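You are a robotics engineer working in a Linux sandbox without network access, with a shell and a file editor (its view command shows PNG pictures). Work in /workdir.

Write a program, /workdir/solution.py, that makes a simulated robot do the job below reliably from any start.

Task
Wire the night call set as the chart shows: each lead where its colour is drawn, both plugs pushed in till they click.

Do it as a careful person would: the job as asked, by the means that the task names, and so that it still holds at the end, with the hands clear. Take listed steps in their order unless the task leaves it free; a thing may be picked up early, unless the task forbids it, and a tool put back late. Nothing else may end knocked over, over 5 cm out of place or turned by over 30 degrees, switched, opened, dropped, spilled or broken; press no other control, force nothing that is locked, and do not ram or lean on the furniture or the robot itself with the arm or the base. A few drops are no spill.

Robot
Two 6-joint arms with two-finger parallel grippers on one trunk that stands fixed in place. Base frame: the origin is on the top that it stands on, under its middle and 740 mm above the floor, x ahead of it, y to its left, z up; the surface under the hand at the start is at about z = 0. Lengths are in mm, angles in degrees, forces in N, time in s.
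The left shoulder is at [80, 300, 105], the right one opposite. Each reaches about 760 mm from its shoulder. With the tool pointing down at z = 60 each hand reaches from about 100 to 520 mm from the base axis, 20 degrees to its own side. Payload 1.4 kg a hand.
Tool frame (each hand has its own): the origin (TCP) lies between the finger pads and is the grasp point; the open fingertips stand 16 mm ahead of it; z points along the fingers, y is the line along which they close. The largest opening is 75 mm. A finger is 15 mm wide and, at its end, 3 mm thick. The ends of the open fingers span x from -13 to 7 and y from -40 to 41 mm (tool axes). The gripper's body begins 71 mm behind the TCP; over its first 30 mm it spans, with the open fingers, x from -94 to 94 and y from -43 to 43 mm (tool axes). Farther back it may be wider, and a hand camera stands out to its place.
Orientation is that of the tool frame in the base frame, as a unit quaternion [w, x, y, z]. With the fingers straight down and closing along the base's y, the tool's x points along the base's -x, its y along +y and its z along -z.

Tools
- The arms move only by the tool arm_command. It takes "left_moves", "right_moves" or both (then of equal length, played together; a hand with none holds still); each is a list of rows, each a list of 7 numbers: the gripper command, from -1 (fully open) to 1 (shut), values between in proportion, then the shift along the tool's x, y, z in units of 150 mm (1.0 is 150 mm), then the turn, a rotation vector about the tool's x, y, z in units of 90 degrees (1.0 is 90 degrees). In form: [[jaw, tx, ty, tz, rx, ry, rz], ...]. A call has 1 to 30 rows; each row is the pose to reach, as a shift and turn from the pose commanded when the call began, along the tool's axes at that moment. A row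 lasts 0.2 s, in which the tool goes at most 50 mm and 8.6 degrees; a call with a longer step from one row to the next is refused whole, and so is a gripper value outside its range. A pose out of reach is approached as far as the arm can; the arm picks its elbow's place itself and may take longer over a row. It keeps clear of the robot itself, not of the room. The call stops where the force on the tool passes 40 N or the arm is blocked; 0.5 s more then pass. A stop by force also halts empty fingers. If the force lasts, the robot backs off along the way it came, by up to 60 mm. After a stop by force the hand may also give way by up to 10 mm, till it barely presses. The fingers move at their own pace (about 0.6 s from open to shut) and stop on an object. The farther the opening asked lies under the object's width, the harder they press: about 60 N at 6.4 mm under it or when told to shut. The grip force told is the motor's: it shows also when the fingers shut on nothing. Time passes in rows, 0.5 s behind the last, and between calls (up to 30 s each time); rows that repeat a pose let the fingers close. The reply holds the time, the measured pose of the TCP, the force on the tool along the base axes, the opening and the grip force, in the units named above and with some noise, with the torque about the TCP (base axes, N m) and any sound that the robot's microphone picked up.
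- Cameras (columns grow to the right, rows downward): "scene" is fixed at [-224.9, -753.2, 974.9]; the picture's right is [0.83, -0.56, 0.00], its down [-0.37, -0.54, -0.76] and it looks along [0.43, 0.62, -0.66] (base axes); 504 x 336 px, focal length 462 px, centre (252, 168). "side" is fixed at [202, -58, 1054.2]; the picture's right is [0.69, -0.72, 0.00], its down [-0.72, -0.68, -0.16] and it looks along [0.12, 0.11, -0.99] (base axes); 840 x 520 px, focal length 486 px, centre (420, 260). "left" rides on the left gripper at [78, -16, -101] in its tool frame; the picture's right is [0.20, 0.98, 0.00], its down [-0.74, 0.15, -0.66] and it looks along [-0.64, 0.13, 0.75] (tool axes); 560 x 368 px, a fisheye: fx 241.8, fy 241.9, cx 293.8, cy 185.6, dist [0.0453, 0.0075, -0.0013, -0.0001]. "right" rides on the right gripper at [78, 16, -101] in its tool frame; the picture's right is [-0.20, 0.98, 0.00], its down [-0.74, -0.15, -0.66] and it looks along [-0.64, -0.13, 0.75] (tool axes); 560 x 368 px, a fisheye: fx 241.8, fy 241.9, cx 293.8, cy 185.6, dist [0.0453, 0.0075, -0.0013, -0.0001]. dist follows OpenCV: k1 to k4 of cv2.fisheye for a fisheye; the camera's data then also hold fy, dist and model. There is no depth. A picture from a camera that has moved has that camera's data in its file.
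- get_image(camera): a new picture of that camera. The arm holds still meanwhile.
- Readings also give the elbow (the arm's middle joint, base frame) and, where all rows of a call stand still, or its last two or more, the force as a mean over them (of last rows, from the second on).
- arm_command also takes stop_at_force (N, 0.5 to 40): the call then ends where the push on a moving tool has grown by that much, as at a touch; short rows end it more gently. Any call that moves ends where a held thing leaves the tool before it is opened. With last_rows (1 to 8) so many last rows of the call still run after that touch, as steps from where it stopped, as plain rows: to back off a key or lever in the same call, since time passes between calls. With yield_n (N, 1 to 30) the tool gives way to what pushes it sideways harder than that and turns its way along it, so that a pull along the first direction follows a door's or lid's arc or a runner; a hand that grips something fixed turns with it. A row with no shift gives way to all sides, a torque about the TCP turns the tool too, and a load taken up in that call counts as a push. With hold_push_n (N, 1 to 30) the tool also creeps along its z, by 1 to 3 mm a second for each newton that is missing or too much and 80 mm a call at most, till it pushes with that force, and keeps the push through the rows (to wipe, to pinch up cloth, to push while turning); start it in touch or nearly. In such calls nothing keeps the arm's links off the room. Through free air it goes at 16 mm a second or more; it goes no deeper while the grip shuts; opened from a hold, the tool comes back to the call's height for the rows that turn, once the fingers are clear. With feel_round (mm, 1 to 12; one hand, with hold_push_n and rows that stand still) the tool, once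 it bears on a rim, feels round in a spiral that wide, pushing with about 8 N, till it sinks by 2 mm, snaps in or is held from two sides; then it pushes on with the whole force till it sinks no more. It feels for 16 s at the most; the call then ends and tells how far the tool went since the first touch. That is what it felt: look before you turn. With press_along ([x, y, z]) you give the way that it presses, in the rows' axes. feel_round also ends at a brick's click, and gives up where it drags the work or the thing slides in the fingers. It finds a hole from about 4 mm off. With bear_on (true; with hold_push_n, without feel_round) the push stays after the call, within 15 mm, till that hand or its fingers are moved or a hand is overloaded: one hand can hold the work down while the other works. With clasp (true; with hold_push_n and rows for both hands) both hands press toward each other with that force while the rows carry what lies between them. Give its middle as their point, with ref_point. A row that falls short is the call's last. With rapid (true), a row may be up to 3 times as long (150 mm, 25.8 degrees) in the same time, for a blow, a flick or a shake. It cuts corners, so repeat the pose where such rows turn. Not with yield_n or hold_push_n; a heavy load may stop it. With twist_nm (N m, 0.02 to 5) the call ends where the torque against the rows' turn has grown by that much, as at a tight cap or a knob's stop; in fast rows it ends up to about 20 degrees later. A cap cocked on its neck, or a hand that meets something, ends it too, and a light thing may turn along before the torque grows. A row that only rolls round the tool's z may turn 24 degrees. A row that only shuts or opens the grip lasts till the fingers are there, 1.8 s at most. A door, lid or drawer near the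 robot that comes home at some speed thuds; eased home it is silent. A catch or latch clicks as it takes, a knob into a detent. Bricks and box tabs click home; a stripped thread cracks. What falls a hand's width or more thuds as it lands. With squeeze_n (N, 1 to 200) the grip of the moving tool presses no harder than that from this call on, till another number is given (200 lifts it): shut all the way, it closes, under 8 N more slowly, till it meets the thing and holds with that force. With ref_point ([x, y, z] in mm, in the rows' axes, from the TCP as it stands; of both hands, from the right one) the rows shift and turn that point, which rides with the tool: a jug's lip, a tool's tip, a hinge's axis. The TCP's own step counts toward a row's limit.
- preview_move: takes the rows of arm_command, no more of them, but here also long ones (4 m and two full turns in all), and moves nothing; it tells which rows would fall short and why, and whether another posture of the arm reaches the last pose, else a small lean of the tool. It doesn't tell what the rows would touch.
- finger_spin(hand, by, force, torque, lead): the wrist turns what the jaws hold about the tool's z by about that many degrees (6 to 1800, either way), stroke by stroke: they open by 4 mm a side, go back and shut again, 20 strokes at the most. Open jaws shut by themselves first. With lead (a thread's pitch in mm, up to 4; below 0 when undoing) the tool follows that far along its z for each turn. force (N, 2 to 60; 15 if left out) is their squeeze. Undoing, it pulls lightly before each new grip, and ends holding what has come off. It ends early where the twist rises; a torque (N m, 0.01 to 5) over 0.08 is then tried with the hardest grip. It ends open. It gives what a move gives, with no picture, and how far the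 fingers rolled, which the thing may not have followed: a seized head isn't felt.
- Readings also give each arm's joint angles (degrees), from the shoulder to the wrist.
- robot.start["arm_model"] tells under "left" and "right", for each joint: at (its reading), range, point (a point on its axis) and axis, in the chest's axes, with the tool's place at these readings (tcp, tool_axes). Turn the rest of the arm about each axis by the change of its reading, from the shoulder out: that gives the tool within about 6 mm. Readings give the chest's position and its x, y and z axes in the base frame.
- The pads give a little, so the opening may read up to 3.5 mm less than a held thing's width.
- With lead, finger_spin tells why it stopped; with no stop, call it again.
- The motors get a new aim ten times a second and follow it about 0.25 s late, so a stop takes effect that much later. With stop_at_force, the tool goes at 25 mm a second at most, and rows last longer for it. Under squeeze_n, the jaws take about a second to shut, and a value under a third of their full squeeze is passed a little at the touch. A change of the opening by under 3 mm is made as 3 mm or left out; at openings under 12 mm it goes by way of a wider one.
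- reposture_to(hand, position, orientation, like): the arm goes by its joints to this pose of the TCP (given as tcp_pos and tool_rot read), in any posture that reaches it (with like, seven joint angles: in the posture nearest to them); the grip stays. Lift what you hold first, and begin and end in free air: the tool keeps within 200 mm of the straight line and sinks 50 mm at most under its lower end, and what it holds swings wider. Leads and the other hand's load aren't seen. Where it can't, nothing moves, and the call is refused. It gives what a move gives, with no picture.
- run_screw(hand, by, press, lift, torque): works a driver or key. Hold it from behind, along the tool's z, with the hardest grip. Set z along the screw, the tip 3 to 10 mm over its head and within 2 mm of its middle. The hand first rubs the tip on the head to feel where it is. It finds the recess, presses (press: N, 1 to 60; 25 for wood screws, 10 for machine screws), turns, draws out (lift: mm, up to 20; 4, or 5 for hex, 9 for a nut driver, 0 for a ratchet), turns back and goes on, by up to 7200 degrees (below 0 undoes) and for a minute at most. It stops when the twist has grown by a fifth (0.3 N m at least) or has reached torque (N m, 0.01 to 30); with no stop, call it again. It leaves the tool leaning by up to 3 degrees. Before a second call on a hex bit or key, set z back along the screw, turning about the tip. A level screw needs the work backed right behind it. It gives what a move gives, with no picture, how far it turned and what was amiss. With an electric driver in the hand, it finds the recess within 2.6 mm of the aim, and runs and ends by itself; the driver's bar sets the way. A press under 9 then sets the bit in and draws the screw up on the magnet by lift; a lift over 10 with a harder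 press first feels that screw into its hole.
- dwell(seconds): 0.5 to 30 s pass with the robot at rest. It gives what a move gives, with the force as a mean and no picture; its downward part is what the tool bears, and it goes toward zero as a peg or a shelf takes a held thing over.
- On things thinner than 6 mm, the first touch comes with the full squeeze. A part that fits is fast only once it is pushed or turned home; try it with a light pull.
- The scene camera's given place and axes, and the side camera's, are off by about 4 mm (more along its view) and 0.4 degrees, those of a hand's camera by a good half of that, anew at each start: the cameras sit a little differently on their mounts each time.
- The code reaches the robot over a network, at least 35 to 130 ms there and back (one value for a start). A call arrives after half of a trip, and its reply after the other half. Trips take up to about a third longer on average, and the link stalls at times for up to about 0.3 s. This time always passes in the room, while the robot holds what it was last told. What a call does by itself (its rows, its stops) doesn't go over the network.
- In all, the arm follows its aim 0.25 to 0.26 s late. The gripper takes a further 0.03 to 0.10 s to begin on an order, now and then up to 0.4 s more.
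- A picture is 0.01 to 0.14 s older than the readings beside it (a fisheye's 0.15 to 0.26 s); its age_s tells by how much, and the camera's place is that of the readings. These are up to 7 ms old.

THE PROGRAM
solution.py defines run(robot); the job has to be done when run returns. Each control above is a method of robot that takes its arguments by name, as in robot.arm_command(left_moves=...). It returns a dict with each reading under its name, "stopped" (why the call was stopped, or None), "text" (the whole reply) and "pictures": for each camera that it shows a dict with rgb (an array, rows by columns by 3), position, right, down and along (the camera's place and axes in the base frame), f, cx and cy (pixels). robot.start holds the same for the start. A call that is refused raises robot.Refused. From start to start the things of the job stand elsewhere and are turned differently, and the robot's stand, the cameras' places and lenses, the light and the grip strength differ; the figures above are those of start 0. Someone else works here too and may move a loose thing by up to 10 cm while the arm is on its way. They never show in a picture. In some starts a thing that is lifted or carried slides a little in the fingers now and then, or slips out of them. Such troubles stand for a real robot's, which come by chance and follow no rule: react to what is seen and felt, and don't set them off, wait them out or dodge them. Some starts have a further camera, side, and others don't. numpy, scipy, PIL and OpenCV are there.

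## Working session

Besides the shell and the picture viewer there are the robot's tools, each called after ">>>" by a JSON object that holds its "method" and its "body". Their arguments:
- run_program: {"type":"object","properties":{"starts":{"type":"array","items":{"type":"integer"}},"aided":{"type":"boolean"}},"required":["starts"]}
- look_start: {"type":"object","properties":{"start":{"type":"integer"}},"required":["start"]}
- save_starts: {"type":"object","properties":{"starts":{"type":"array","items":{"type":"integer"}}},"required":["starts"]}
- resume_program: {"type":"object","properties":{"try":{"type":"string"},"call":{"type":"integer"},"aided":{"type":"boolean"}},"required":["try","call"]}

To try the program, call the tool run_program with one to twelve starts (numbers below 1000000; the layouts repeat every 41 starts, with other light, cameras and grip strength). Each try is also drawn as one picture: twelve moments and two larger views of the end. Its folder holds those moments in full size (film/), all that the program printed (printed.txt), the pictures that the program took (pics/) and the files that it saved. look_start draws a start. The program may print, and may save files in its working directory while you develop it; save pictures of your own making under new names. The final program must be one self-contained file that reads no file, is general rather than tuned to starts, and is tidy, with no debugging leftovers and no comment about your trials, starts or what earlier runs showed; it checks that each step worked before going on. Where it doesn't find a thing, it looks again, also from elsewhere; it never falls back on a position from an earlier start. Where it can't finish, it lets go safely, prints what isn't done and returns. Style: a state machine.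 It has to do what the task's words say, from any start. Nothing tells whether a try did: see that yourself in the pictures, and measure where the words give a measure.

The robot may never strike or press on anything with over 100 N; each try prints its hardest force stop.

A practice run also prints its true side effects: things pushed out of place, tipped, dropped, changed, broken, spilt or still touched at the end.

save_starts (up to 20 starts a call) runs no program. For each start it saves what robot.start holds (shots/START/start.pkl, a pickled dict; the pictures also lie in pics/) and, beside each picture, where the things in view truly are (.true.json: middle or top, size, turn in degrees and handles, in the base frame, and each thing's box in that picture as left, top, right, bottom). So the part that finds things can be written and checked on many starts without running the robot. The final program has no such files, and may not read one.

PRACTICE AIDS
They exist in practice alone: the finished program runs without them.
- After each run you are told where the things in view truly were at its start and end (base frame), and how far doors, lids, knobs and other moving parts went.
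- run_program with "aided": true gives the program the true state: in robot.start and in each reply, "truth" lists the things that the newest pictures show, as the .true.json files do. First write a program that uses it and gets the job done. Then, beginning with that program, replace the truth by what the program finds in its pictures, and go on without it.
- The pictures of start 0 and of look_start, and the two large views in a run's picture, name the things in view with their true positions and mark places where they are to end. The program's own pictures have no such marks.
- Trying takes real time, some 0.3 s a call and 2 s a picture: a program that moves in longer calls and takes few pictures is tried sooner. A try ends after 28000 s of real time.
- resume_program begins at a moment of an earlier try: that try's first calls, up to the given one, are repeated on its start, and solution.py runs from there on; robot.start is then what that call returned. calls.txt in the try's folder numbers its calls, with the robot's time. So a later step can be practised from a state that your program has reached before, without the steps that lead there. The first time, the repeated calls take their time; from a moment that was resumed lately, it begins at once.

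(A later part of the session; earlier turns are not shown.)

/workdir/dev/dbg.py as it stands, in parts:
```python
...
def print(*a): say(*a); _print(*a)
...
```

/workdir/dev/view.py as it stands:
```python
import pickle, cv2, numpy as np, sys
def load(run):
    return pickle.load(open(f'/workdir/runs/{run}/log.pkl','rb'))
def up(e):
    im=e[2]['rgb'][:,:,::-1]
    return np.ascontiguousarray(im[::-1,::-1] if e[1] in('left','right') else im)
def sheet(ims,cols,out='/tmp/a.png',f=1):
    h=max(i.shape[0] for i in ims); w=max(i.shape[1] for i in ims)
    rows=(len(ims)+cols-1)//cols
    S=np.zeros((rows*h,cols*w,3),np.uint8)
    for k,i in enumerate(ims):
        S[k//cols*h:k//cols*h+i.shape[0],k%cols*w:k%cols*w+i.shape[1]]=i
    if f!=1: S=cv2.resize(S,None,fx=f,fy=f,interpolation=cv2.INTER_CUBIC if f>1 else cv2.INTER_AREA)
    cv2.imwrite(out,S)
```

```bash
cd /workdir/runs; for r in 014_start1 014_start2 014_start3; do echo $r; grep -E "look carry|grip: held" $r/trace.txt | awk '/grip/{g=$1" "$0} /carry/{print g; print $0}' | sed -E 's/^#[0-9]+ (#[0-9]+) t[0-9]+ cpu[0-9.]+ grip: /\1 /; s/ sag.*//; s/look carry marks [0-9]+ tip .*turn/turn/; s/array//' | paste - - | cut -c1-170; done
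```

```text
014_start1
#10 held [ 0.9  0.   0.7  0.  -0.2  0. ] w 11.4	     turn [-0.2  0.4  0.2] [(([ 2.4, -5. ,  0.1]), 0)]
#38 held [-0.6  0.   0.6  0.   0.2  0. ] w 10.9	     turn [ 0.  -0.1  0.8] [(([ 3.5, -5.1, -0.2]), 0)]
#65 held [ 1.5  0.  -0.5  0.  -0.   0. ] w 11.4	     turn [-0.   0.1 -0. ] [(([ 6. , -4.9,  0.3]), 0)]
#106 held [-1.   0.  -0.5  0.  -0.   0. ] w 10.9	     turn [-0.5 -0.1 -0.2] [(([10.2, -4.3, -0.8]), 0)]
#136 held [-1.   0.  -0.1  0.   0.3  0. ] w 14.0	     turn [ 0.3  0.2 -0.5] [(([ 6.3, -5.2, -0.1]), 0)]
#166 held [ 0.8  0.  -0.1  0.  -0.1  0. ] w 11.4	     turn [-0.1  0.1 -0.6] [(([ 8.3, -5.3,  0. ]), 0)]
#263 held [-0.6  0.   0.1  0.   0.1  0. ] w 11.4	     turn [ 0.2 -0.3  0.1] [(([-5.7, -3.9,  7.5]), 7)]
#320 held [0.2 0.  0.1 0.  0.2 0. ] w 11.4	     turn [ 0.4 -0.2 -0.1] [(([ 2.3, -4.3,  3.6]), -10)]
#385 held [-0.8  0.  -1.5  0.  -0.   0. ] w 11.2	     turn [-0.   0.4  0.1] [(([ 3. , -4.6,  3.1]), -11)]
#486 held [-2.   0.  -0.1  0.   0.2  0. ] w 13.8	     turn [1.6 0.3 0. ] [(([ 5.3, -5.4,  0.7]), 0)]
#521 held [ 0.4  0.  -0.6  0.   0.2  0. ] w 14.0	     turn [ 0.8 -0.2 -0.4] [(([ 7. , -5.8,  0.5]), 0)]
014_start2
#10 held [-3.2  0.  -2.2  0.   0.7  0. ] w 10.9	     turn [-0.  -0.2  0.5] [(([9.6, 8.8, 2.4]), 0)]
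#37 held [-0.7  0.  -1.4  0.   0.4  0. ] w 10.6	     turn [0.2 0.2 1.6] [(([6.6, 9.6, 2.2]), 0)]
#68 held [-0.2  0.  -0.7  0.   0.1  0. ] w 10.6	     turn [ 0.2  0.2 -0. ] [(([-3. , 10.1,  0.6]), 0)]
#93 held [ 0.5  0.  -0.7  0.  -0.   0. ] w 10.9	     turn [-0.1 -0.1 -0.1] [(([-11. ,  10.3,   0.7]), 0)]
#124 held [-0.7  0.  -0.5  0.   0.3  0. ] w 13.4	     turn [ 0.3 -0.2 -0.3] [(([-1.3, 10.1, -0.1]), 0)]
#178 held [ 1.8  0.  -0.8  0.  -0.   0. ] w 13.4	     turn [ 0.7 -0.1 -0. ] [(([ 1.1, 10. ,  1.4]), 0)]
#215 held [ 0.5  0.   0.7  0.  -0.1  0. ] w 10.9	     turn [-0.3  0.5 -0.5] [(([-1.4, 10. ,  0.4]), 0)]
#261 held [-2.2  0.  -0.9  0.   0.4  0. ] w 10.6	     turn [0.4 0.1 0.2] [(([ 5.5, 10.4,  2.5]), 0)]
014_start3
#10 held [ 0.6  0.  -0.8  0.   0.1  0. ] w 10.8	     turn [ 0.1  0.2 -0.1] [(([-14.2, -11.7,   1.1]), 0)]
#38 held [ 0.3  0.  -0.5  0.  -0.   0. ] w 10.6	     turn [ 0.4 -0.   0.8] [(([-11.9, -12.4,   0.9]), 0)]
#70 held [ 0.2  0.  -0.8  0.   0.2  0. ] w 10.7	     turn [ 0.   0.1 -0.3] [(([ -3.6, -13.4,   0.8]), 0)]
#114 held [ 1.1  0.  -0.7  0.   0.1  0. ] w 10.8	     turn [-0.3 -0.4 -0.3] [(([  1. , -12.5,   1.4]), 0)]
#162 held [-0.8  0.  -1.9  0.   0.3  0. ] w 13.4	     turn [-0.1 -0.4  0. ] [(([ -4.1, -13.2,   0.8]), 0)]
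#194 held [-1.5  0.  -2.7  0.   0.5  0. ] w 13.5	     turn [ 0.2  0.2 -0.4] [(([ -1.5, -12.4,   3.3]), 0)]
#274 held [ 1.   0.  -0.3  0.  -0.1  0. ] w 13.4	     turn [ 0.3  0.4 -0.7] [(([ -7.2, -13.4,   1.7]), 0)]
#344 held [-0.5  0.   0.1  0.   0.   0. ] w 10.6	     turn [ 0.3  0.6 -0.3] [(([ -4.7, -12.7,   2.7]), -3)]
#417 held [-0.2  0.  -0.7  0.   0.1  0. ] w 13.3	     turn [ 0.  -0.   0.3] [(([ -9.8, -12. ,   2.6]), 1)]
#525 held [-2.4  0.  -0.7  0.   0.3  0. ] w 10.9	     turn [ 0.1 -0.3  0.4] [(([-11.2, -11.5,   4.1]), 1)]
```

```bash
cd /workdir/dev; cat t8.py; cat > t18.py <<'E'
import pickle,json,glob,cv2,numpy as np
from view import sheet
ims=[]
for s in range(30):
    st=pickle.load(open(f'/workdir/shots/{s}/start.pkl','rb'))
    if 'side' not in st['pictures']: continue
    p=st['pictures']['side']; xs,ys=np.arange(470,90,-1/0.62),np.arange(500,-400,-1/0.62)
    P=np.stack(np.broadcast_arrays(xs[:,None],ys[None],4.0),-1)-p['position']
    z=P@p['along']; u=p['cx']+p['f']*(P@p['right'])/z; v=p['cy']+p['f']*(P@p['down'])/z
    im=cv2.remap(p['rgb'][...,::-1],u.astype('f'),v.astype('f'),cv2.INTER_CUBIC); im=np.ascontiguousarray(im)
    cv2.putText(im,str(s),(4,16),0,0.6,(255,255,255),2); ims.append(im)
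print(len(ims)); sheet(ims,3)
E
python3 t18.py; python3 -c "import mujoco" 
```

```text
import pickle,numpy as np,cv2,sys
from view import sheet
ims=[]
for s in map(int,sys.argv[1:]):
    S=pickle.load(open(f'../shots/{s}/start.pkl','rb')); p=S['pictures']['side']
    xs,ys=np.arange(560,20,-1.5),np.arange(600,-480,-2.0+0.5)
    P=np.stack(np.broadcast_arrays(xs[:,None],ys[None],3.0),-1)-p['position']
    z=P@np.array(p['along']); u=p['cx']+p['f']*(P@np.array(p['right']))/z; v=p['cy']+p['f']*(P@np.array(p['down']))/z
    im=cv2.remap(p['rgb'][:,:,::-1].copy(),u.astype('f4'),v.astype('f4'),cv2.INTER_CUBIC)
    cv2.putText(im,str(s),(5,25),0,0.8,(255,255,255),2); ims.append(im)
sheet(ims,3,f=0.85)
30
```

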